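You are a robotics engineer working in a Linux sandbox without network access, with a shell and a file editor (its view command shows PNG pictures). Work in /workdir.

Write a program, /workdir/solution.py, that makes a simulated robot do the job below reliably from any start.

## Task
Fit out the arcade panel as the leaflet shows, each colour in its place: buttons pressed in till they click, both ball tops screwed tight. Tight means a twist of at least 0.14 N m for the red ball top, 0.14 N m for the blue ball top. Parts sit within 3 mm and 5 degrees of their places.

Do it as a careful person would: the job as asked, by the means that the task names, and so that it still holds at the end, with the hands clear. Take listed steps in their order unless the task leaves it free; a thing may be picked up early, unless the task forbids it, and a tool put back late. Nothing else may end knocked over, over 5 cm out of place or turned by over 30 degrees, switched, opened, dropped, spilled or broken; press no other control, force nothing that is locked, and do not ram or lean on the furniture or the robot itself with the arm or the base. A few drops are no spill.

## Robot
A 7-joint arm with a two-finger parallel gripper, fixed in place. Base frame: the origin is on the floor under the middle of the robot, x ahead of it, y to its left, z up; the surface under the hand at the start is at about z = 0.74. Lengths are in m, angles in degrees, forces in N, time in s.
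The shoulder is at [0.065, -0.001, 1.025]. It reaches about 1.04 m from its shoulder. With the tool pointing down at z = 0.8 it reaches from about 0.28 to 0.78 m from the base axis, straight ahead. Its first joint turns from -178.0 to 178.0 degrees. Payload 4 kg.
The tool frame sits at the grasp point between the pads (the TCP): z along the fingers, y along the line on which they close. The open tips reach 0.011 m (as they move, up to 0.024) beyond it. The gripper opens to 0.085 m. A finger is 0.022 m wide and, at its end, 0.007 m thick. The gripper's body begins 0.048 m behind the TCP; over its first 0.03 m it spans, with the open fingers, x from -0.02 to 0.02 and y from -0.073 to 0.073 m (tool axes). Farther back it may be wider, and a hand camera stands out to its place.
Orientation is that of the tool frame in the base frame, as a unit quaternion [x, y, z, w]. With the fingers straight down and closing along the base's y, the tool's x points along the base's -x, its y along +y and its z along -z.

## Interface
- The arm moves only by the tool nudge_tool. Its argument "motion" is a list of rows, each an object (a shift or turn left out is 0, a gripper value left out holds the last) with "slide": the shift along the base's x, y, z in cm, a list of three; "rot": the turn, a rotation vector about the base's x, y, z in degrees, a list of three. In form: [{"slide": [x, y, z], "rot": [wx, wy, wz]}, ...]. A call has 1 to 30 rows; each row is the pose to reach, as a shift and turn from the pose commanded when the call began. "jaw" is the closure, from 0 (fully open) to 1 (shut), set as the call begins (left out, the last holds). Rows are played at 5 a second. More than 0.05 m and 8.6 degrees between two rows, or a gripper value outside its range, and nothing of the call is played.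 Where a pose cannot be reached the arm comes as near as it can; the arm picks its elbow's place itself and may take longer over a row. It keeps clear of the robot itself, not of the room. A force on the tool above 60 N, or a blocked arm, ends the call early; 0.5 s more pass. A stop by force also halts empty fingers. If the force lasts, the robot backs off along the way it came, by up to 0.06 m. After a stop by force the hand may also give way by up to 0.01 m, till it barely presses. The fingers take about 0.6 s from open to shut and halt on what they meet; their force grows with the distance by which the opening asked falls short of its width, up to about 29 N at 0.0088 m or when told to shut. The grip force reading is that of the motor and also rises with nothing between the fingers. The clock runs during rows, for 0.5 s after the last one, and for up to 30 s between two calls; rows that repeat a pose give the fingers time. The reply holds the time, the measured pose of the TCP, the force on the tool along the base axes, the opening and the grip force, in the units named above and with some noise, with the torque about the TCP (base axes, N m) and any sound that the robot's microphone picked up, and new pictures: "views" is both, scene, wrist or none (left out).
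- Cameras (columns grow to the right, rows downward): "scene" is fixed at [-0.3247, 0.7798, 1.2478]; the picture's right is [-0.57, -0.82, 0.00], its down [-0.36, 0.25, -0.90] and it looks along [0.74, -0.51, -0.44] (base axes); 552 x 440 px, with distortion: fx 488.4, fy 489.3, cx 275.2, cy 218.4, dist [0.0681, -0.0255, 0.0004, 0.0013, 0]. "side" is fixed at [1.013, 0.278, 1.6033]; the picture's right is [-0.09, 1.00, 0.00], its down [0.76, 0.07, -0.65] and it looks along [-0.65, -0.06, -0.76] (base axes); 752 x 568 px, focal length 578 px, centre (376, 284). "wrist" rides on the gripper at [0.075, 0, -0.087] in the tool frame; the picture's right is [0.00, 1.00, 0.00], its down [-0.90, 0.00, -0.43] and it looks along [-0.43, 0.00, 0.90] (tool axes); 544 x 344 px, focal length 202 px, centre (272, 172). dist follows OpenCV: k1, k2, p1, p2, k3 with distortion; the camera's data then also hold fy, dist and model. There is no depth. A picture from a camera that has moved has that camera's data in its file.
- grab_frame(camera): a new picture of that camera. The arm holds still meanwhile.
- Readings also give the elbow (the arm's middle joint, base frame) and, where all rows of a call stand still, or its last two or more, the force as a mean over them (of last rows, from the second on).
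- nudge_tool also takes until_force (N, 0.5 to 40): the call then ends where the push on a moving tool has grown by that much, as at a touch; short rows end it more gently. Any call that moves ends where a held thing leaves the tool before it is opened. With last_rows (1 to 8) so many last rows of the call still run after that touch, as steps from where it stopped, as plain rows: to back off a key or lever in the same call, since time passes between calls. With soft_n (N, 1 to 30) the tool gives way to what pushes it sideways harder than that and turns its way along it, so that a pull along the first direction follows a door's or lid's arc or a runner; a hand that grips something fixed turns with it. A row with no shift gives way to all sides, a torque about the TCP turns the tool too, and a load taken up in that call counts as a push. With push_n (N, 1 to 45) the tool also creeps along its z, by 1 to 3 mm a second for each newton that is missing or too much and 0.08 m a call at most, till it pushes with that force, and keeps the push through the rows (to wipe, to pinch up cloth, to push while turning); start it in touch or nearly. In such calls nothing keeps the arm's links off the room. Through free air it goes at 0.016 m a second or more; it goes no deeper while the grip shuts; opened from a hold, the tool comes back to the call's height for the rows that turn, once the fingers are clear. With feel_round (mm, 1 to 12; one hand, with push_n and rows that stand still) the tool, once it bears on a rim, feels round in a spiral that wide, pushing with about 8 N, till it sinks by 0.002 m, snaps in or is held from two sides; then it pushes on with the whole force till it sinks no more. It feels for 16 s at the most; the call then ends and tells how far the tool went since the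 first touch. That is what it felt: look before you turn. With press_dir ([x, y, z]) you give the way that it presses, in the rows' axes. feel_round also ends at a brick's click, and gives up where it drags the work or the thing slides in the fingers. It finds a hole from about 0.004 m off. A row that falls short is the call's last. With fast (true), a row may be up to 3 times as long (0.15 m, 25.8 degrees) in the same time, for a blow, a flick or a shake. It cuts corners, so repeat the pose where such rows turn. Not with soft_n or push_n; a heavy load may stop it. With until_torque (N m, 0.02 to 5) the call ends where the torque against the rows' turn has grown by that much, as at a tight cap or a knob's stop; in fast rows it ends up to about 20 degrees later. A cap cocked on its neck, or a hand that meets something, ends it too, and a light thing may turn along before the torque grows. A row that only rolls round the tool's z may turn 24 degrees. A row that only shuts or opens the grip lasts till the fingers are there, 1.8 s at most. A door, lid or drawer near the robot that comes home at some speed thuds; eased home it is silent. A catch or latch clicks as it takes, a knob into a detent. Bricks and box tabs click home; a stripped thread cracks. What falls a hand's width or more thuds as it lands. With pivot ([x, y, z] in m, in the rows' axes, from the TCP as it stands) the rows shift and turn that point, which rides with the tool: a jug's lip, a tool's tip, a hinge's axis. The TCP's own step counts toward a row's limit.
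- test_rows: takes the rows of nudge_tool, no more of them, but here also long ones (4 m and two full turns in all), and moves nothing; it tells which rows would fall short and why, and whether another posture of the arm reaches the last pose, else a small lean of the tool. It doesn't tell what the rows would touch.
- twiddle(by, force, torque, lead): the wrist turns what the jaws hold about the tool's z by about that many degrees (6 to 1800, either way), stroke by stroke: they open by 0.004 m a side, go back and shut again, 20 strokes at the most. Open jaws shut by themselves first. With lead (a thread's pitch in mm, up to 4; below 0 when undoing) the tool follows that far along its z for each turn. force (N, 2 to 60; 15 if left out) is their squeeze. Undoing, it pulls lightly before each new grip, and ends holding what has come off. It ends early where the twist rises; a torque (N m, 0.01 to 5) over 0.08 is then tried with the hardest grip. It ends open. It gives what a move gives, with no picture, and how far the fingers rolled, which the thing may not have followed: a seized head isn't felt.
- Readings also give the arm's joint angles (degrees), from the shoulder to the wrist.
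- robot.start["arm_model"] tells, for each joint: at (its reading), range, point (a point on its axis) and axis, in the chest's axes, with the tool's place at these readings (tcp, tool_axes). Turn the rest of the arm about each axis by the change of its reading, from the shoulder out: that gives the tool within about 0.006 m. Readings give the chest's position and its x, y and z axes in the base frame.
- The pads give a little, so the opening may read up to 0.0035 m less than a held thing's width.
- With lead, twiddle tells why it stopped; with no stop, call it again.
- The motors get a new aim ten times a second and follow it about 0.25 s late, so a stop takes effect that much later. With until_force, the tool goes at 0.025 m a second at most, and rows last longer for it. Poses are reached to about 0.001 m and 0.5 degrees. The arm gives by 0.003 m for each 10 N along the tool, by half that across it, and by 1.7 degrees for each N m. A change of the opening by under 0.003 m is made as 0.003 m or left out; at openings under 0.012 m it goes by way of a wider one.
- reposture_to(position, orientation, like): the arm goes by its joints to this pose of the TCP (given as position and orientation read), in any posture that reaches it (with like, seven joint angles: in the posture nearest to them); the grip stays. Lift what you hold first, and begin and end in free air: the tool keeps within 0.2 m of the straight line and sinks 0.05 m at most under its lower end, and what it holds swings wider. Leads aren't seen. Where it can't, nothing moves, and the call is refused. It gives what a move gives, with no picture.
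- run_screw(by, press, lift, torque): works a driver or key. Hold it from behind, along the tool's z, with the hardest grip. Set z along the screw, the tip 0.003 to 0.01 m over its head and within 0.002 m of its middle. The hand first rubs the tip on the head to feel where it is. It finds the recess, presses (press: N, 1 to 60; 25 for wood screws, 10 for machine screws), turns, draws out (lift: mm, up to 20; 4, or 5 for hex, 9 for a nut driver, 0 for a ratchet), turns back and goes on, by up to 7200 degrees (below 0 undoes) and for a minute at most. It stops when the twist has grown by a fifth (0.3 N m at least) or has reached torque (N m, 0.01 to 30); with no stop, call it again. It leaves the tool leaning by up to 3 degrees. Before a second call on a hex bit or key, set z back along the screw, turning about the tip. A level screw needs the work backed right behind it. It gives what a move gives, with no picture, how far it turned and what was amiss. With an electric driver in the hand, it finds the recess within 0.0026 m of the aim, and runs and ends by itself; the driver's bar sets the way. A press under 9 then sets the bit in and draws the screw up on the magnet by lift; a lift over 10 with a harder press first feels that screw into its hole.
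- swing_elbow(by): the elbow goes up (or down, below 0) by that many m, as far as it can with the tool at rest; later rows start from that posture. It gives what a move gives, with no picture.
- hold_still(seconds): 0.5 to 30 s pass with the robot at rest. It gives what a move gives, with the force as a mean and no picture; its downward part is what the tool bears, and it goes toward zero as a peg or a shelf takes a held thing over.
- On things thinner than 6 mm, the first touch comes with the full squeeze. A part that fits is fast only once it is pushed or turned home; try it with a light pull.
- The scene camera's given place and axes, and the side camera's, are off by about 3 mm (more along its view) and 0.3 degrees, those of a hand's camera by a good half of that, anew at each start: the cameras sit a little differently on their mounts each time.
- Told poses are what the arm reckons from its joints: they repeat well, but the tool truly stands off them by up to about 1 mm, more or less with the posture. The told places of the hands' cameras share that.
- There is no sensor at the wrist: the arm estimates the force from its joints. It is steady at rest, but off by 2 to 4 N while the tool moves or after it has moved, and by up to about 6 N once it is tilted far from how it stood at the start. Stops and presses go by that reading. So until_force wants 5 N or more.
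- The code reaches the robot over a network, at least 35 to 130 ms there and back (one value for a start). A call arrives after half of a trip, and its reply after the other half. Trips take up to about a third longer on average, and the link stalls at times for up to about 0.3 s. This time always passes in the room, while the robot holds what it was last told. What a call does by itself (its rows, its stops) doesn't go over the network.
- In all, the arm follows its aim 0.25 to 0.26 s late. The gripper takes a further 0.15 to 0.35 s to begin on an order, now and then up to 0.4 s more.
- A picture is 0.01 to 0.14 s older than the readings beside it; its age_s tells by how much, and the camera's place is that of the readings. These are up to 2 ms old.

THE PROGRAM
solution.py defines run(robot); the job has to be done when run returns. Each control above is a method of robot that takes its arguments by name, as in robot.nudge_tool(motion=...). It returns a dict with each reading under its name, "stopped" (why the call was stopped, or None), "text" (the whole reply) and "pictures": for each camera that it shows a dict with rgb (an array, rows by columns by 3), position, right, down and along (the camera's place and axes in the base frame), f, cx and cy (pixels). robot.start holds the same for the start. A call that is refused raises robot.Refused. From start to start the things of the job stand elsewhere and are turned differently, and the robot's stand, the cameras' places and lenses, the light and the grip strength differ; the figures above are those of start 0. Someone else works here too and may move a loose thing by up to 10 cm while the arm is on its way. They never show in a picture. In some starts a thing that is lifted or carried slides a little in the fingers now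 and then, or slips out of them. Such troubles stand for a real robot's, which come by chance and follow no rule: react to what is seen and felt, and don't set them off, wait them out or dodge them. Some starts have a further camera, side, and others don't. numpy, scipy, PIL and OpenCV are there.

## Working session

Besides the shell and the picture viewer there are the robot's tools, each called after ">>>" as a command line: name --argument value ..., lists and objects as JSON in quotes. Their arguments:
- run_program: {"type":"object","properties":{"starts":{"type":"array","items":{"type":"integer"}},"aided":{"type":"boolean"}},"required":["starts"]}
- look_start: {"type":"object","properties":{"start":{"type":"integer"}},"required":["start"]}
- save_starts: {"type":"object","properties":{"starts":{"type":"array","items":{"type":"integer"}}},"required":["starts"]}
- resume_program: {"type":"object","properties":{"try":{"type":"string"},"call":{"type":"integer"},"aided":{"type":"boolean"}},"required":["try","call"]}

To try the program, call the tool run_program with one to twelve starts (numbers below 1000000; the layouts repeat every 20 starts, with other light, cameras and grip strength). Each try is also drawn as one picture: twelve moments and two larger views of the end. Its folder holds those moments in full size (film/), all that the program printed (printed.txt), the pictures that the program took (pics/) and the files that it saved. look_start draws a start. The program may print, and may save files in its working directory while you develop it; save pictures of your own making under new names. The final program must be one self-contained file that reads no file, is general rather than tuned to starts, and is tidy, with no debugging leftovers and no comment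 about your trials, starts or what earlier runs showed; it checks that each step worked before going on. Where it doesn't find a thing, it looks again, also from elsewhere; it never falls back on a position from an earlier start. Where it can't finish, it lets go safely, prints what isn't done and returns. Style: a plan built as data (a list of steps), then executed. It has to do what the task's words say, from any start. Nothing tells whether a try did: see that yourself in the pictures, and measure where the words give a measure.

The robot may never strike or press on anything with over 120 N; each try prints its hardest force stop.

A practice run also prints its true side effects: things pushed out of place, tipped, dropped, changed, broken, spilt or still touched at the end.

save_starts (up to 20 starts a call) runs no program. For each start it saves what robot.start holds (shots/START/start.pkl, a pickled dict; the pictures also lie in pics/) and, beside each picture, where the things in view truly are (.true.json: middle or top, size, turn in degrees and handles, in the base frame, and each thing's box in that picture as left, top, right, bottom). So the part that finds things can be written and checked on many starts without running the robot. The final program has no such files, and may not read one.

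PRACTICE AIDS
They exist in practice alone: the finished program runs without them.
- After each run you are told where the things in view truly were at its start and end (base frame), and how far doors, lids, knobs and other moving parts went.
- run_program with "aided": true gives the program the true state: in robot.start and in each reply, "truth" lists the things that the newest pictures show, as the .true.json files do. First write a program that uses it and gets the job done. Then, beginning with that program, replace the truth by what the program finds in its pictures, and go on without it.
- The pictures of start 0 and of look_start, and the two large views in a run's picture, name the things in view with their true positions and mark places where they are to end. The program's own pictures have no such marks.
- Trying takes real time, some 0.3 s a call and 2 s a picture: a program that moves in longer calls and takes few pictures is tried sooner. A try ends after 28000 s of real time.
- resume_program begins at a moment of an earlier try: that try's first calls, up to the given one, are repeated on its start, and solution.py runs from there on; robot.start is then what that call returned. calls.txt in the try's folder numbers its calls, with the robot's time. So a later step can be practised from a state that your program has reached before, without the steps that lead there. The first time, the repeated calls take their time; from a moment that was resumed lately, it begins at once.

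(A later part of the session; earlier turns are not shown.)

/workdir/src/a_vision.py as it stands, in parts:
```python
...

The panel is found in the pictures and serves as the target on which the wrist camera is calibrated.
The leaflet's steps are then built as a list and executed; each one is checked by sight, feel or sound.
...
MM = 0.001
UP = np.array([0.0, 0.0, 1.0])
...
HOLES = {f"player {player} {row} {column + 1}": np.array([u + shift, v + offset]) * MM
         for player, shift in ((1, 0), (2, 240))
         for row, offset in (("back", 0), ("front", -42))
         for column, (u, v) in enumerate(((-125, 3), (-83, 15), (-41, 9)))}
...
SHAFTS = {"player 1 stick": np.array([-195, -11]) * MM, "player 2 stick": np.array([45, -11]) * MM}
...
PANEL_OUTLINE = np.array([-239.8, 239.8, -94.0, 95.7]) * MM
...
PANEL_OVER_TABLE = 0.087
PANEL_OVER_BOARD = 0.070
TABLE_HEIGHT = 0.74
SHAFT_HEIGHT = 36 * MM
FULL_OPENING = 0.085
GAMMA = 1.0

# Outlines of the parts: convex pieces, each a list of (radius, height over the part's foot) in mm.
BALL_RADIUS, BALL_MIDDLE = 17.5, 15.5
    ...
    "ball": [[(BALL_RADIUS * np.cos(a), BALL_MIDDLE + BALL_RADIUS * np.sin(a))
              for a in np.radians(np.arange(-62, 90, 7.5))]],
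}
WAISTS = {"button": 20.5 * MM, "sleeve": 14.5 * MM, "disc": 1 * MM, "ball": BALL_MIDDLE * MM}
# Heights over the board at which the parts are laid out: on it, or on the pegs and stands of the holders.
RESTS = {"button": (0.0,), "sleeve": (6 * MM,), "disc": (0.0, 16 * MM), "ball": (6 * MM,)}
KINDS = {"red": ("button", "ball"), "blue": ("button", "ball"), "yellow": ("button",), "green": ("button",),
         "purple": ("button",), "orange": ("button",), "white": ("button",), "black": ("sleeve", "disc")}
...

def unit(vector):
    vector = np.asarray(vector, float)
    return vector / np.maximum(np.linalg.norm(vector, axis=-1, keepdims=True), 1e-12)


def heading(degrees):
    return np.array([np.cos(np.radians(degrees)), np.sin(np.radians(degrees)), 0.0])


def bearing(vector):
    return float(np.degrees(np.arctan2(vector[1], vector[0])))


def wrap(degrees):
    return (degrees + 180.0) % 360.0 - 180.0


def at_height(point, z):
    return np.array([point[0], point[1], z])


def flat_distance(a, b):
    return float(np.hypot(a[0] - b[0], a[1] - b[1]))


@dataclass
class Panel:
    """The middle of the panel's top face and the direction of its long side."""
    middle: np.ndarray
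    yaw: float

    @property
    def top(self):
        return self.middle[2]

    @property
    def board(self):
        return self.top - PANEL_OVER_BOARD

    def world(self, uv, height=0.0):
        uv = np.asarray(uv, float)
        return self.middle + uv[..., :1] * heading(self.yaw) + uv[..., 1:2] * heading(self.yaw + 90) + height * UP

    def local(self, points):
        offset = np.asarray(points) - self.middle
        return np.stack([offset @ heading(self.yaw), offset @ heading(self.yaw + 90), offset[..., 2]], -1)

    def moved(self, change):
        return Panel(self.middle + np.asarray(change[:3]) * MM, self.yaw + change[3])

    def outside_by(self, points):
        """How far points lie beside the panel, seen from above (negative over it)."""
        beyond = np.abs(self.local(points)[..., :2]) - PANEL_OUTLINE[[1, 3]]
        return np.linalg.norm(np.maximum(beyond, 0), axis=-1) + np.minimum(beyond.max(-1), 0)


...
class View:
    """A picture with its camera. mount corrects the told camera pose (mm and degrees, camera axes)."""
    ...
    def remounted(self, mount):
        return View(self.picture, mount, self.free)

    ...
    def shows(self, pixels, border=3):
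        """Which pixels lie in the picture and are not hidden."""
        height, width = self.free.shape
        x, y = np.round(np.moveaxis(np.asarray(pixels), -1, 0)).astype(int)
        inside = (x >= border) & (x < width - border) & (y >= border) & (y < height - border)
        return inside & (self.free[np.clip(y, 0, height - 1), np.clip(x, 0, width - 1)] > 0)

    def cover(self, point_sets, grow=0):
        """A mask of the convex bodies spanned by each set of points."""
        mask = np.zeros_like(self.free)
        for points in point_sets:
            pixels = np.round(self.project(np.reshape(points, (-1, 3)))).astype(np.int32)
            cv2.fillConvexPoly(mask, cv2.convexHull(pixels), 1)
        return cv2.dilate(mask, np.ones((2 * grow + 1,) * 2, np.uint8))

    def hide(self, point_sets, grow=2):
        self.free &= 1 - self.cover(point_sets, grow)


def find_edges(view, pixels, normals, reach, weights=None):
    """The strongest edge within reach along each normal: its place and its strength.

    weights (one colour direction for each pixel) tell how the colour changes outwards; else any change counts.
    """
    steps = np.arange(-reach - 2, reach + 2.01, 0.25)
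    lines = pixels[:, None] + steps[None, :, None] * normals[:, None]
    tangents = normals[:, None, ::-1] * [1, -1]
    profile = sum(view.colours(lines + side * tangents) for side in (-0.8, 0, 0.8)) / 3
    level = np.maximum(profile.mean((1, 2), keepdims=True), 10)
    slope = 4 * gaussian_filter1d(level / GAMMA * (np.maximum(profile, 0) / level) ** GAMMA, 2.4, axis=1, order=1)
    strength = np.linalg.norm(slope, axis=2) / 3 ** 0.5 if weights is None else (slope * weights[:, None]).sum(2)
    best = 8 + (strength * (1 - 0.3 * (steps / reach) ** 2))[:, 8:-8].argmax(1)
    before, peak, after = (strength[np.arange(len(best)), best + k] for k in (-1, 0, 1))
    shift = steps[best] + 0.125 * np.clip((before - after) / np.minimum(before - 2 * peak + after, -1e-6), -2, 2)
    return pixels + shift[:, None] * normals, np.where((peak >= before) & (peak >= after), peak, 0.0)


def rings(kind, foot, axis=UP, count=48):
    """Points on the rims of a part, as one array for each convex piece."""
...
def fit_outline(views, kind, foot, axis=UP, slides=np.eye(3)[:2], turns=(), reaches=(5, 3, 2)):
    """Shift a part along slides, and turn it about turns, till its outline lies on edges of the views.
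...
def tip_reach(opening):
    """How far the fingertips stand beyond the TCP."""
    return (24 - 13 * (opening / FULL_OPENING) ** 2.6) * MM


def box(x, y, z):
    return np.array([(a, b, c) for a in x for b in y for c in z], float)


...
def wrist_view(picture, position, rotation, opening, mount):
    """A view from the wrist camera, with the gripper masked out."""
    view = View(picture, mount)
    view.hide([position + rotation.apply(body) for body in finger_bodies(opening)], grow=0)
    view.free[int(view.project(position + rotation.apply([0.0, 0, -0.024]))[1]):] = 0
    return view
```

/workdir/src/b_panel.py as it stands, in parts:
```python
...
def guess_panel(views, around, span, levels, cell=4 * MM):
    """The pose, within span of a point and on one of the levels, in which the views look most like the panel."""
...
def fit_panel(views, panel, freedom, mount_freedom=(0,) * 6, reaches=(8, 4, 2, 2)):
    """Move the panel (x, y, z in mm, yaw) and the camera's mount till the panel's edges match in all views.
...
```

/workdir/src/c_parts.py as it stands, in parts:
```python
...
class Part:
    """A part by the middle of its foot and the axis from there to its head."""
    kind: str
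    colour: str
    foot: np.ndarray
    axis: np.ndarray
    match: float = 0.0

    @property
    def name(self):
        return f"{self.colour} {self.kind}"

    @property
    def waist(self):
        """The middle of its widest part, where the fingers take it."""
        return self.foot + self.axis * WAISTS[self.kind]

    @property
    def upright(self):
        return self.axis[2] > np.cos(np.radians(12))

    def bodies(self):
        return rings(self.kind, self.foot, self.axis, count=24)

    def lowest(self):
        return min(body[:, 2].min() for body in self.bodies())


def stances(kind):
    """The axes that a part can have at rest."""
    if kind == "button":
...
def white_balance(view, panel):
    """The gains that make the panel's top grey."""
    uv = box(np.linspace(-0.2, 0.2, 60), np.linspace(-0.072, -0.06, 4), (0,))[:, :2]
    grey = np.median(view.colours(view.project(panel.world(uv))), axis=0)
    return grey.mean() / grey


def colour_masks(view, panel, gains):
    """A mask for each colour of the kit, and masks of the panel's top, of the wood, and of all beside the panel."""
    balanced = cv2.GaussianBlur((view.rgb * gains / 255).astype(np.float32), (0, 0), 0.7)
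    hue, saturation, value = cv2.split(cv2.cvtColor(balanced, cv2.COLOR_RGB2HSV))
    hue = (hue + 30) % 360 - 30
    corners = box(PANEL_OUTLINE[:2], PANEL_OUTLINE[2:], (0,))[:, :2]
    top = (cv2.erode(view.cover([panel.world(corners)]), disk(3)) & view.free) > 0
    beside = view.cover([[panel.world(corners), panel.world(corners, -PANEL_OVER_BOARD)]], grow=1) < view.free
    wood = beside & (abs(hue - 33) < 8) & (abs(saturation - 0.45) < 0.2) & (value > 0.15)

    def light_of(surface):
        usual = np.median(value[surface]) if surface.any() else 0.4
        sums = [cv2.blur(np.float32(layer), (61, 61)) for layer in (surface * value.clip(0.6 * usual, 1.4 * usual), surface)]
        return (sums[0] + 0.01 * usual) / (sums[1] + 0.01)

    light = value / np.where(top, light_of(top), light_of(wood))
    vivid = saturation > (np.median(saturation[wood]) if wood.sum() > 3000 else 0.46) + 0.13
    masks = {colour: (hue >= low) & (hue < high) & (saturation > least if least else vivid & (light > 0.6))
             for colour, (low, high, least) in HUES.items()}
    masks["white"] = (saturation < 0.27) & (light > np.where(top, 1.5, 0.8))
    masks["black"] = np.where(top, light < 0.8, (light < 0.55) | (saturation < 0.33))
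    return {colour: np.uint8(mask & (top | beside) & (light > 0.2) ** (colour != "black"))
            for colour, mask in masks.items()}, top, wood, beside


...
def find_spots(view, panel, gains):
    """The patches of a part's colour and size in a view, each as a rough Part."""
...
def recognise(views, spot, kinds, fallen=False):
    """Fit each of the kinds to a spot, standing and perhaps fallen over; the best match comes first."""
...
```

```bash
cd /workdir && python3 - <<'E'
s=open('/workdir/src/a_vision.py').read()
s=s.replace('\nGAMMA = 1.0','')
s=s.replace('''    level = np.maximum(profile.mean((1, 2), keepdims=True), 10)
    slope = 4 * gaussian_filter1d(level / GAMMA * (np.maximum(profile, 0) / level) ** GAMMA, 2.4, axis=1, order=1)
''','''    light = profile ** 2 / (2 * np.maximum(profile.mean((1, 2), keepdims=True), 10))
    slope = 4 * gaussian_filter1d(light, 2.4, axis=1, order=1)
''')
open('/workdir/src/a_vision.py','w').write(s)
E
cat > src/d_hand.py <<'E'


# ---------------------------------------------------------------- the hand

class Setback(Exception):
    """A step went wrong and has to be begun again."""


class Impasse(Exception):
    """The job cannot go on."""


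def pointing(yaw, tilt=0.0):
    """The tool pointing down with its camera looking towards yaw; tilt swings the fingers that way."""
    return Rotation.from_euler("ZY", [yaw, -tilt], degrees=True) * Rotation.from_quat([0, 1, 0, 0])


def easy_yaw(position):
    """The yaw at which the last joint is in the middle of its range."""
    return bearing(position) - 180


def hand_points(opening):
    """Points all over the hand and its camera, in the tool's axes."""
    fingers = [(body[:, None] * share + body * (1 - share)).reshape(-1, 3)
               for body in finger_bodies(opening) for share in (0.25, 0.5)]
    palm = box(np.linspace(-0.02, 0.02, 5), np.linspace(-0.073, 0.073, 15), (-0.048, -0.078))
    wrist = np.array([0.045 * heading(turn) - depth * UP for turn in range(0, 360, 15) for depth in (0.07, 0.11, 0.16, 0.22)])
    camera = box(np.linspace(0.04, 0.1, 7), np.linspace(-0.045, 0.045, 9), (-0.07, -0.11))
    return np.unique(np.round(np.concatenate(fingers + [palm, wrist, camera]), 4), axis=0)


class Hand:
    """Moves the tool and keeps track of the pose that was commanded."""

    def __init__(self, robot):
        self.robot = robot
        self.mount = np.zeros(6)
        self.sounds = []
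        self.take_over(robot.start)

    @property
    def measured(self):
        return np.array(self.reading["position"], float), Rotation.from_quat(self.reading["orientation"])

    @property
    def opening(self):
        return self.reading["opening"]

    @property
    def rotation(self):
        return pointing(self.yaw, self.tilt)

    def note(self, reading):
        self.reading = reading
        if reading.get("heard"):
            self.sounds.append(str(reading["heard"]))

    def take_over(self, reading):
        """Go on from the pose that a reading gives."""
        self.note(reading)
        self.position, rotation = self.measured
        near = easy_yaw(self.position) + reading["joint angles"][6]
        self.yaw = near + wrap(bearing(rotation.apply([0, 1, 0])) - 90 - near)
        fingers = rotation.apply(UP)
        self.tilt = float(np.degrees(np.arctan2(fingers @ heading(self.yaw), -fingers[2])))
        self.commanded = rotation

    def move(self, position=None, yaw=None, tilt=None, step=0.045, rest=0, opening=None, **options):
        """Go straight to a pose. Returns whether the tool got there without a stop."""
        start = np.array([*self.position, self.yaw, self.tilt])
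        goal = np.array([*(self.position if position is None else position),
                         self.yaw if yaw is None else yaw, self.tilt if tilt is None else tilt])
        count = int(max(np.ceil(np.linalg.norm((goal - start)[:3]) / step), np.ceil(abs(goal - start)[3:].sum() / 8), 1))
        poses = list(np.linspace(start, goal, count + 1)[1:]) + [goal] * rest
        if opening is not None:
            options["jaw"] = float(np.clip(1 - opening / FULL_OPENING, 0, 1))
        while poses:
            size = 21 if abs(goal - start)[3:].sum() > 160 else 30
            if not self.play(poses[:size], options):
                return False
            poses = poses[size:]
        return True

    def play(self, poses, options):
        rows = [{"slide": ((pose[:3] - self.position) * 100).tolist(),
                 "rot": (pointing(*pose[3:]) * self.commanded.inv()).as_rotvec(degrees=True).tolist()} for pose in poses]
        reading = self.robot.nudge_tool(motion=rows, **options)
        self.note(reading)
        reached, way = self.measured[0], unit(poses[-1][:3] - self.position)
        if reading["stopped"] and "as was asked" in reading["stopped"]:
            self.position = self.position + way * ((reached - self.position) @ way)
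            return False
        if reading["stopped"] or any(key.startswith("out of reach") for key in reading):
            self.take_over(reading)
            return False
        self.position, (self.yaw, self.tilt) = poses[-1][:3], poses[-1][3:]
        self.commanded = self.rotation
        if "until_force" not in options and np.linalg.norm(reached - self.position) > 1.2 * MM:
            self.position = reached
        return True

    def go(self, *pose, **options):
        """A move through free air, which has to get there."""
        if not self.move(*pose, **options):
            raise Setback(f"a move ended early ({(self.reading['stopped'] or 'out of reach').split(';')[0]})")

    def lower(self, z, force=6, step=5 * MM):
        """Go down to a height, or till something bears against the tool. Returns whether nothing did."""
        return self.move(at_height(self.position, z), step=step, until_force=force)

    def set_opening(self, opening):
        self.move(opening=opening, rest=1)

    def reposture(self, position, yaw):
        """Go to a pose high over the table, with the elbow up and the wrist joints near their middles."""
        like = [bearing(position), 25.0, 0.0, 75.0, 0.0, 80.0, float(yaw - easy_yaw(position))]
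        try:
            self.take_over(self.robot.reposture_to(position=position.tolist(), like=like,
                                                   orientation=pointing(yaw).as_quat().tolist()))
        except self.robot.Refused:
            self.move(at_height(self.position, max(position[2], self.position[2])))
        self.move(position, yaw, 0.0, rest=1)

    def view(self):
        picture = self.robot.grab_frame(camera="wrist")["pictures"]["wrist"]
        return wrist_view(picture, *self.measured, self.opening, self.mount)
E
cat > src/e_bench.py <<'E'


# ---------------------------------------------------------------- the bench

class Bench:
    """What is known of the panel and the parts, and the looks that keep it up to date."""

    def __init__(self, robot):
        self.robot = robot
        self.hand = Hand(robot)
        self.panel = None
        self.gains = np.ones(3)
        self.loose = []
        self.fitted = []

    @property
    def home_yaw(self):
        """The yaw square to the panel with the camera on the side away from the robot."""
        easy = easy_yaw(self.panel.middle)
        return easy + wrap(2 * (self.panel.yaw - 90 - easy)) / 2

    @property
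    def travel_height(self):
        tallest = max([self.panel.top + SHAFT_HEIGHT] + [part.highest() for part in self.fitted])
        return tallest + 50 * MM

    def shafts(self):
        return [Part("shaft", "grey", self.panel.world(place), UP) for place in SHAFTS.values()]

    def look(self, held=None):
        """A view from the wrist in which the shafts, the fitted parts and a held part are masked out."""
        view = self.hand.view()
        for part in self.shafts() + self.fitted + ([held] if held else []):
            view.hide([body[body[:, 2] > self.panel.top - 1 * MM] for body in part.bodies()[part.kind == "button":]]
                      if part is not held else part.bodies())
        return view

    def travel(self, position, yaw, **options):
        """Go up clear of everything on the bench, then over to a pose."""
        hand = self.hand
        if hand.position[2] < self.travel_height - 2 * MM:
            hand.go(at_height(hand.position, self.travel_height))
        hand.go(position, yaw, 0.0, rest=1, **options)

    def look_at(self, point, height, yaw, **options):
        """Bring the camera nearly over a point, with the TCP at a height, and look."""
        ahead = 0.075 - 0.15 * (height + 0.087 - point[2])
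        self.travel(at_height(point + ahead * heading(yaw), height), yaw, **options)
        return self.look()

    # ---- the panel

    def find_panel(self):
        """Find the panel roughly in the pictures at hand, and make sure of it from above."""
        hand, level = self.hand, TABLE_HEIGHT + PANEL_OVER_TABLE
        pictures = self.robot.start["pictures"]
        views = [View(picture) for camera, picture in pictures.items() if camera != "wrist"]
        views.append(wrist_view(pictures["wrist"], *hand.measured, hand.opening, hand.mount))
        for lookout in (None, 0, 50, -50, 100, -100):
            if lookout is not None:
                hand.reposture(at_height(0.45 * heading(lookout), level + 0.35), lookout - 180)
                views = [view for view in views if view.mount is hand.mount] + [hand.view()]
            self.panel = guess_panel(views, (0.1, 0.0), 0.8, [level])
            if not 0.25 < np.hypot(*self.panel.middle[:2]) < 0.8:
                continue
            hand.reposture(self.panel.middle + 0.05 * heading(self.home_yaw) + 0.24 * UP, self.home_yaw)
            view = hand.view()
            guess = guess_panel([view], self.panel.middle, 0.1, level + np.arange(-0.03, 0.031, 0.015))
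            self.panel, _, share = fit_panel([view], guess, (10, 10, 15, 2))
            if share > 0.5:
                return view
            views.append(view)
        raise Impasse("the panel was not found")

    def touch_panel(self):
        """The height of the panel's top, felt with the shut fingertips."""
        hand, reach = self.hand, tip_reach(0.0)
        self.travel(at_height(self.panel.world(BARE_SPOT), self.travel_height), self.home_yaw, opening=0.0)
        for _ in range(3):
            hand.go(at_height(hand.position, self.panel.top + reach + 12 * MM))
            hand.lower(self.panel.top + reach - 12 * MM, force=5, step=1.5 * MM)
            top = hand.measured[0][2] - reach
            if abs(top - self.panel.top) < 10 * MM:
                return top
        raise Impasse("the panel's top was not felt where it was seen")

    def take_stock(self):
        """Find the panel, calibrate the wrist camera on it, and find the parts around it."""
        overview = self.find_panel()
        self.gains = white_balance(overview, self.panel)
        top, home = self.touch_panel(), self.home_yaw
        side = np.sign(heading(self.panel.yaw) @ heading(home + 90))
        views = []
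        for u, v, height, turn in STOCK_LOOKS:
            self.travel(self.panel.world((side * u, v), height), home + turn, opening=0.05)
            views.append(self.look())
        lift = (top - self.panel.top) / MM
        views = [view.remounted(np.array([0, 0.43, 0.9, 0, 0, 0]) * -lift) for view in [overview] + views]
        self.panel, self.hand.mount, share = fit_panel(views, self.panel.moved((0, 0, lift, 0)), (5, 5, 0, 1),
                                                       (2, 2, 2, 0.3, 0.3, 0.3))
        if share < 0.45:
            raise Impasse("the camera could not be calibrated on the panel")
        views = [view.remounted(self.hand.mount) for view in views]
        for view in views:
            self.note_parts(view, views)

    def follow_panel(self, view):
        """Refine the panel's place by a view from nearby."""
        panel, _, share = fit_panel([view], self.panel, (0.5, 0.5, 0, 0.03), reaches=(4, 2))
        return panel if share > 0.4 else self.panel

    # ---- the loose parts

    def beside_panel(self, view, part):
        """The view without the panel where that can hide the part."""
        view = View(view.picture, view.mount, view.free.copy())
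        if part.waist[2] < self.panel.top:
            view.hide([self.panel.corners()], grow=1)
        return view

    def spots(self, view):
        view = View(view.picture, view.mount, view.free.copy())
        taken = [part.foot for part in self.fitted]
        view.hide([rings("hole", self.panel.world(place))[0] for place in HOLES.values()
                   if all(flat_distance(foot, self.panel.world(place)) > 0.01 for foot in taken)], grow=1)
        return [spot for spot in find_spots(view, self.panel, self.gains) if unit(view.position - spot.waist)[2] > 0.6]

    def note_parts(self, view, views=None):
        """Add the parts that a view shows and that aren't known yet."""
        for spot in self.spots(view):
            if any(part.colour == spot.colour and flat_distance(part.waist, spot.waist) < 0.02 for part in self.loose):
                continue
            fits = recognise([self.beside_panel(other, spot) for other in views or [view]], spot, KINDS[spot.colour])
            if views and fits[0].match < 0.25:
                continue
            part = fits[0] if views and np.linalg.norm(fits[0].waist - spot.waist) < 0.025 else spot
            part.odds = {fit.kind: fit.match - np.mean([other.match for other in fits]) for fit in fits}
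            self.loose.append(part)

    def candidates(self, step):
        """The loose parts that may serve for a step, the likeliest first; of equals, the nearest."""
        goal = self.panel.world(step.place)
        parts = [part for part in self.loose if part.colour == step.colour and step.kind in part.odds]
        return sorted(parts, key=lambda part: 0.15 * flat_distance(part.waist, goal) - min(part.odds[step.kind], 0.03))

    def search(self, step, near=None):
        """Look over the bench, nearest places first, till a part for a step shows."""
        places = [self.panel.world(place) for place in SEARCH_LOOKS]
        near = self.hand.position if near is None else near
        for place in [at_height(near, self.panel.top)] + sorted(places, key=lambda place: flat_distance(place, near)):
            try:
                self.note_parts(self.look_at(place, self.panel.top + 0.2, self.home_yaw))
            except Setback:
                continue
            if self.candidates(step):
                return
        raise Impasse(f"no {step.colour} {step.kind} is to be seen")

    # ---- room for the hand

    def room(self, position, yaw, opening, leave_out=None, tilt=0.0):
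        """The least gap between the hand in a pose and the panel, the parts and the leaflet behind the panel."""
        points = position + pointing(yaw, tilt).apply(hand_points(opening))
        gaps = [np.maximum(self.panel.outside_by(points), points[:, 2] - self.panel.top + 0.01).min(),
                (0.13 + 0.5 * (points[:, 2] - self.panel.board) - self.panel.local(points)[:, 1]).min()]
        for part in self.loose + self.fitted + self.shafts():
            if part is not leave_out and flat_distance(part.waist, position) < 0.25:
                for body in part.bodies():
                    middle = body.mean(0)
                    radius = np.linalg.norm(body[:, :2] - middle[:2], axis=1).max()
                    gaps.append(np.maximum(np.linalg.norm(points[:, :2] - middle[:2], axis=1) - radius,
                                           points[:, 2] - body[:, 2].max()).min())
        return min(gaps)

    def roomy_yaw(self, position, opening, leave_out=None, yaws=None):
        """The yaw that leaves the hand most room at a place, with as little turning as may be."""
        yaws = self.home_yaw + np.arange(-165, 166, 15) if yaws is None else yaws
        yaws = [yaw for yaw in yaws if abs(yaw - easy_yaw(position)) < 135]
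        return max(yaws, key=lambda yaw: min(self.room(position, yaw, opening, leave_out), 8 * MM)
                   - 0.004 * MM * (abs(yaw - self.hand.yaw) + 2 * abs(yaw - self.home_yaw)))
E
cat > src/f_job.py <<'E'


# ---------------------------------------------------------------- the steps

@dataclass
class Step:
    kind: str
    colour: str
    where: str

    @property
    def place(self):
        return {**HOLES, **SHAFTS}[self.where]

    def __str__(self):
        return f"{self.colour} {self.kind} at {self.where}"


def build_plan():
    """The leaflet's steps, in its order."""
    rows = (("player 1 back", ("red", "yellow", "green")), ("player 1 front", ("blue", "white", "purple")),
            ("player 2 back", ("green", "white", "red")), ("player 2 front", ("yellow", "purple", "blue")))
    plan = [Step("button", colour, f"{row} {column + 1}") for row, colours in rows for column, colour in enumerate(colours)]
    plan.append(Step("button", "orange", "start"))
    plan += [Step(kind, "black", stick) for kind in ("sleeve", "disc") for stick in SHAFTS]
    plan += [Step("ball", "red", "player 1 stick"), Step("ball", "blue", "player 2 stick")]
    return plan


class Fitter:
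    """Carries out steps on the bench."""

    def __init__(self, bench):
        self.bench, self.hand = bench, bench.hand
        self.held = None
        self.last_seen = None

    # ---- taking a part

    def grip_position(self, part):
        return part.waist + GRIPS[part.kind].depth * UP

    def inspect(self, step):
        """Find a part for the step and look at it from above. Returns it with the view."""
        bench = self.bench
        for _ in range(8):
            if not bench.candidates(step):
                bench.search(step, self.last_seen)
            known = bench.candidates(step)[0]
            self.last_seen = known.waist
            yaw = bench.roomy_yaw(self.grip_position(known), GRIPS[step.kind].wide, known)
            view = bench.look_at(known.waist, bench.travel_height, yaw, opening=GRIPS[step.kind].wide)
            spots = [spot for spot in bench.spots(view)
                     if spot.colour == step.colour and flat_distance(spot.waist, known.waist) < 0.025]
            if not spots:
                bench.loose.remove(known)
            bench.note_parts(view)
            if spots:
                spot = min(spots, key=lambda spot: flat_distance(spot.waist, known.waist))
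                part = recognise([bench.beside_panel(view, spot)], spot, [step.kind])[0]
                trace("A", step, spot=spot, part=part)
                part.odds = known.odds
                part.foot = part.foot + max(bench.panel.board - part.lowest(), 0) * UP
                bench.loose[bench.loose.index(known)] = part
                return part, view
        raise Setback("the part is never where it was seen")

    def fetch(self, step):
        """Take a part for the step and lift it clear."""
        bench, hand, grip = self.bench, self.hand, GRIPS[step.kind]
        part, from_above = self.inspect(step)
        position = self.grip_position(part)
        bench.travel(at_height(position, bench.travel_height), bench.roomy_yaw(position, grip.wide, part))
        hand.go(position + 35 * MM * UP)
        if not hand.lower(position[2]):
            raise Setback("the fingers met something on the way down")
        fits = recognise([bench.beside_panel(view, part) for view in (from_above, bench.look())], part, KINDS[step.colour])
        trace("B", step, fits=fits)
        close = next(fit for fit in fits if fit.kind == step.kind)
        if fits[0].match < 0.3:
            raise Setback("the part is not between the fingers")
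        if fits[0].match > close.match:
            part.kind, part.odds = fits[0].kind, {fits[0].kind: 1.0}
            raise Setback(f"that is a {fits[0].name}")
        if np.linalg.norm(self.grip_position(close) - hand.position) > 1.5 * MM:
            hand.move(self.grip_position(close), step=3 * MM, until_force=6)
        hand.set_opening(0.0)
        if abs(hand.opening - grip.width) > 2.5 * MM:
            hand.set_opening(grip.wide)
            raise Setback("the grip has the wrong width")
        bench.loose.remove(part)
        position, rotation = hand.measured
        self.held = Part(step.kind, step.colour, rotation.inv().apply(close.foot - position) * [1, 0, 1], -UP)
        trace("gripped", step, view=bench.look(), held=self.held)
        hand.go(hand.position + 20 * MM * UP, step=7 * MM)

    # ---- putting it in its place

    def held_part(self):
        position, rotation = self.hand.measured
        return Part(self.held.kind, self.held.colour, position + rotation.apply(self.held.foot), rotation.apply(self.held.axis))

    def check_grip(self):
        if self.hand.opening < GRIPS[self.held.kind].width - 5 * MM:
            raise Setback("the part has left the fingers")

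    def offer_up(self, step, rim, depth):
        """Lower the held part over its place till its foot is depth under the rim, or bears on it if depth is nil."""
        bench, hand, grip = self.bench, self.hand, GRIPS[step.kind]
        seat = bench.panel.world(step.place, rim - depth)
        yaw = bench.roomy_yaw(seat + self.held.foot[2] * UP, grip.ajar)
        bench.travel(at_height(seat - pointing(yaw).apply(self.held.foot), bench.travel_height), yaw)
        self.check_grip()
        view = bench.look(self.held_part())
        panel = bench.follow_panel(view)
        trace("C", step, view=view, held=self.held_part(), shift=bench.panel.local(panel.middle))
        aim = panel.world(step.place, rim) - hand.rotation.apply(self.held.foot)
        for along, across in NUDGES:
            position = aim + (along * heading(yaw) + across * heading(yaw + 90)) * MM
            hand.go(position + 9 * MM * UP)
            hand.lower(position[2] - (depth or 8 * MM), force=6 if depth else 5, step=3 * MM)
            self.check_grip()
            trace("lowered", step, above=hand.measured[0][2] - position[2])
            if not depth or hand.measured[0][2] < position[2] - 0.6 * depth:
                return
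            hand.go(at_height(hand.position, position[2] + 5 * MM))
        raise Setback("the part does not go on")

    def let_go(self, step, height):
        """Open the fingers, rise, and see where the part is. Returns it as it should stand, and as it does."""
        bench, hand = self.bench, self.hand
        hand.set_opening(GRIPS[step.kind].ajar)
        self.held = None
        due = Part(step.kind, step.colour, bench.panel.world(step.place, height), UP)
        self.last_seen = due.waist
        hand.go(at_height(hand.position, due.highest() + 48 * MM), rest=1)
        view = hand.view()
        seen = Part(step.kind, step.colour, *fit_outline([view], step.kind, due.foot, slides=[UP], reaches=(3, 2)))
        trace("D", step, view=view, seen=seen, due=due)
        return due, seen

    def fit_button(self, step):
        hand, top = self.hand, self.bench.panel.top
        self.offer_up(step, 0.0, 5 * MM)
        due, seen = self.let_go(step, -18 * MM)
        seated = due.highest() + tip_reach(0.0)
        hand.sounds.clear()
        hand.go(at_height(due.foot, seated + 14 * MM), opening=0.0, rest=2)
        for force in (22, 32, 40):
            hand.lower(seated - 14 * MM, force=force, step=3 * MM)
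            trace("pressed", step, above=hand.measured[0][2] - seated, sounds=hand.sounds)
            if hand.sounds:
                return due
            hand.go(at_height(hand.position, seated + 6 * MM))
        raise Setback("the button did not click")

    def fit_sleeve(self, step):
        self.offer_up(step, SHAFT_HEIGHT, SHAFT_HEIGHT - 1 * MM)
        return self.let_go(step, 0.0)[0]

    def fit_disc(self, step):
        over_tips = tip_reach(GRIPS["disc"].width) - self.held.foot[2]
        self.offer_up(step, SHAFT_HEIGHT, SHAFT_HEIGHT - max(over_tips, 0) - 1.5 * MM)
        return self.let_go(step, 0.0)[0]

    def fit_ball(self, step):
        hand = self.hand
        self.offer_up(step, SHAFT_HEIGHT, 0.0)
        for _ in range(6):
            hand.take_over(self.bench.robot.twiddle(by=1800, force=15, torque=0.3, lead=1.0))
            self.held = None
            if hand.reading["stopped"] and self.is_tight():
                return self.let_go(step, 30.5 * MM)[0]
        raise Setback("the ball top does not get tight")

    def is_tight(self):
        """Grip the ball hard and turn on by a few degrees: a tight one resists."""
        hand = self.hand
        hand.go(yaw=self.bench.home_yaw)
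        hand.set_opening(0.0)
        twists = []
        for _ in range(4):
            hand.go(yaw=hand.yaw - 1.5)
            twists.append(hand.reading["wrist_torque"][2])
            if len(twists) > 1 and min(twists[-2:]) > TIGHT_TWIST:
                break
        trace("twists", None, twists=twists)
        return min(twists[-2:]) > TIGHT_TWIST

    def carry_out(self, step):
        fit = {"button": self.fit_button, "sleeve": self.fit_sleeve, "disc": self.fit_disc, "ball": self.fit_ball}
        for _ in range(6):
            try:
                if self.held is None:
                    self.fetch(step)
                self.bench.fitted.append(fit[step.kind](step))
                return
            except Setback as setback:
                print(f"{step}: {setback}; trying again")
                trace("setback", step, view=self.hand.view())
                if self.held is not None and self.hand.opening < GRIPS[step.kind].width - 5 * MM:
                    self.held, self.last_seen = None, self.hand.position
        raise Impasse(f"the {step} could not be fitted")


def run(robot):
    plan = build_plan()
    bench = Bench(robot)
    fitter = Fitter(bench)
    try:
        bench.take_stock()
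        trace("stock", None, bench=bench)
        while plan:
            fitter.carry_out(plan[0])
            print(f"done: {plan.pop(0)}")
    except (Impasse, Setback, robot.Refused) as trouble:
        print(f"stopped: {trouble}")
        print("not done:", ", ".join(map(str, plan)))
    if bench.panel is not None:
        bench.hand.move(at_height(bench.hand.position, bench.panel.top + 0.24))
E
python3 - <<'E'
s=open('/workdir/src/a_vision.py').read()
s=s.replace('''              for a in np.radians(np.arange(-62, 90, 7.5))]],
''','''              for a in np.radians(np.arange(-62, 90, 7.5))]],
    "shaft": [[(4.5, 0.0), (4.5, 36.0)]],
    "hole": [[(15.5, 0.0)]],
''')
s=s.replace('"ball": BALL_MIDDLE * MM}','"ball": BALL_MIDDLE * MM, "shaft": 18 * MM}')
i=s.index('# Heights over the board at which'); j=s.index('KINDS =')
s=s[:i]+s[j:]
s=s.replace('''def unit(vector):''','''@dataclass
class Grip:
    """How a part is taken: its width, the openings to come and to let go with, the TCP's height over its waist."""
    width: float
    wide: float
    ajar: float
    depth: float


GRIPS = {"button": Grip(0.034, 0.050, 0.039, 14.5 * MM), "sleeve": Grip(0.0144, 0.035, 0.030, 21.5 * MM),
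         "disc": Grip(0.040, 0.056, 0.050, 16 * MM), "ball": Grip(0.0347, 0.052, 0.050, 14.5 * MM)}
TIGHT_TWIST = 0.33
# A place on the panel with nothing on it.
BARE_SPOT = (0.0, -0.045)
# Poses for the first looks: along the panel, towards its back, height over it, and the turn of the hand.
STOCK_LOOKS = ((0.10, -0.01, 0.09, -90), (0.12, -0.03, 0.09, -30), (0.30, -0.08, 0.15, 0), (0.0, -0.16, 0.15, 0),
               (-0.09, -0.01, 0.09, 45), (-0.06, -0.01, 0.09, 90), (-0.30, -0.08, 0.15, 0))
SEARCH_LOOKS = [(u, v) for u in (-0.4, -0.2, 0.0, 0.2, 0.4) for v in (-0.15, 0.0, 0.15)]
# Where to try next when a part won't go on, in mm along and across the pads.
NUDGES = ((0, 0), (2, 0), (-2, 0), (0, 2), (0, -2), (4, 0), (-4, 0))


def unit(vector):''',1)
s=s.replace('''    def moved(self, change):''','''    def corners(self, height=0.0):
        return self.world(box(PANEL_OUTLINE[:2], PANEL_OUTLINE[2:], (0,))[:, :2], height)

    def moved(self, change):''')
open('/workdir/src/a_vision.py','w').write(s)
s=open('/workdir/src/c_parts.py').read()
s=s.replace('''    match: float = 0.0
''','''    match: float = 0.0
    odds: dict = field(default_factory=dict)
''').replace('''        return min(body[:, 2].min() for body in self.bodies())
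''','''        return min(body[:, 2].min() for body in self.bodies())

    def highest(self):
        return max(body[:, 2].max() for body in self.bodies())
''')
s=s.replace('''    corners = box(PANEL_OUTLINE[:2], PANEL_OUTLINE[2:], (0,))[:, :2]
''','').replace("view.cover([panel.world(corners)])","view.cover([panel.corners()])").replace("[[panel.world(corners), panel.world(corners, -PANEL_OVER_BOARD)]]","[[panel.corners(), panel.corners(-PANEL_OVER_BOARD)]]")
open('/workdir/src/c_parts.py','w').write(s)
E
cat > dev/rec.py <<'E'


# ---- development only
import pickle as _pickle, time as _time
np.set_printoptions(suppress=True, precision=1, linewidth=200)
_LOG = open('log.txt', 'w'); _SHOTS = []; _STATE = {'n': 0}
_O = np.array([0.338, 0.253, 0.757]); _M = np.array([[1, -1, 0], [1, 1, 0], [0, 0, 2 ** .5]]) / 2 ** .5
def _b(p): return _M @ (np.asarray(p) - _O) * 1000
def _fmt(x):
    if isinstance(x, Part): return '<%s %s ax%s m%.2f %s>' % (x.name, _b(x.foot) if x.foot[2] > .5 else x.foot * 1000, np.round(x.axis * 100).astype(int), x.match, {k: round(float(v), 2) for k, v in x.odds.items()} or '')
    if isinstance(x, View): return '#%d' % (len(_SHOTS) - 1)
    if isinstance(x, Bench): return 'panel %s %.2f mount %s\n  ' % (_b(x.panel.middle), x.panel.yaw, np.round(x.hand.mount, 2).tolist()) + '\n  '.join(map(_fmt, x.loose))
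    if isinstance(x, (list, tuple)): return '[' + ', '.join(map(_fmt, x)) + ']'
    if isinstance(x, np.ndarray): return str(x * 1000)
    if isinstance(x, float): return '%.4f' % x
    return str(x)
def trace(tag, step=None, **kw):
    print('T', tag, step or '', *['%s=%s' % (k, _fmt(v)) for k, v in kw.items()], file=_LOG, flush=True)
    if _SHOTS and 'name' not in _SHOTS[-1]:
        _SHOTS[-1].update(name=tag, step=str(step), info={k: (v.kind, v.colour, v.foot, v.axis) for k, v in kw.items() if isinstance(v, Part)})
    if 'bench' in kw: _pickle.dump((kw['bench'].panel.middle, kw['bench'].panel.yaw, kw['bench'].hand.mount, kw['bench'].gains), open('cal.pkl', 'wb'))
_KNOWN = ['stopped', 'text', 'time', 'position', 'orientation', 'contact_force', 'wrist_torque', 'opening', 'grasp_force', 'joint angles', 'elbow', "joints allow a turn about the tool's z of", 'chest position', 'chest axes', 'truth', 'pictures', 'mean force']
class _Rec:
    def __init__(s, robot): s.r = robot; s.start = s.last = robot.start; s.Refused = robot.Refused
    def __getattr__(s, name):
        def call(**kw):
            r = getattr(s.r, name)(**kw); _STATE['n'] += 1
            if name == 'grab_frame':
                _SHOTS.append(dict(pic=r['pictures'][kw['camera']], position=s.last['position'], orientation=s.last['orientation'], opening=s.last['opening'], truth=r.get('truth'), call=_STATE['n']))
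                print('c%d picture #%d' % (_STATE['n'], len(_SHOTS) - 1), file=_LOG)
            elif 'position' in r:
                s.last = r
                print('c%d' % _STATE['n'], name[:5], 't%.1f' % r['time'], _b(r['position']), 'y%.0f' % (bearing(Rotation.from_quat(r['orientation']).apply([0, 1, 0])) - 90), 'o%.1f' % (r['opening'] * 1000), 'F', r['contact_force'], 'Tz', r['wrist_torque'][2], {k: v for k, v in kw.items() if k not in ('motion', 'position', 'orientation', 'like')} or '', (r['stopped'] or '')[:110], {k: v for k, v in r.items() if k not in _KNOWN} or '', file=_LOG, flush=True)
            return r
        return call
_print = print
def print(*a, **k):
    _print(*a, **k)
    if 'file' not in k: _print('P', *a, file=_LOG, flush=True)
_run = run
def run(robot):
    t = _time.time()
    try: _run(_Rec(robot))
    finally:
        for s in _SHOTS: s.setdefault('name', '')
        _pickle.dump(_SHOTS, open('shots.pkl', 'wb')); _print('wall %.0f cpu %.0f' % (_time.time() - t, _time.process_time()))
E
cat > dev/build.sh <<'E'
#!/bin/bash
cd /workdir; cat src/[a-y]_*.py dev/rec.py $@ > solution.py; python3 -m pyflakes solution.py 2>/dev/null | head; python3 -c "import ast;ast.parse(open('solution.py').read())"; wc -l solution.py
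E
chmod +x dev/build.sh; dev/build.sh
```

```text
1118 solution.py
```

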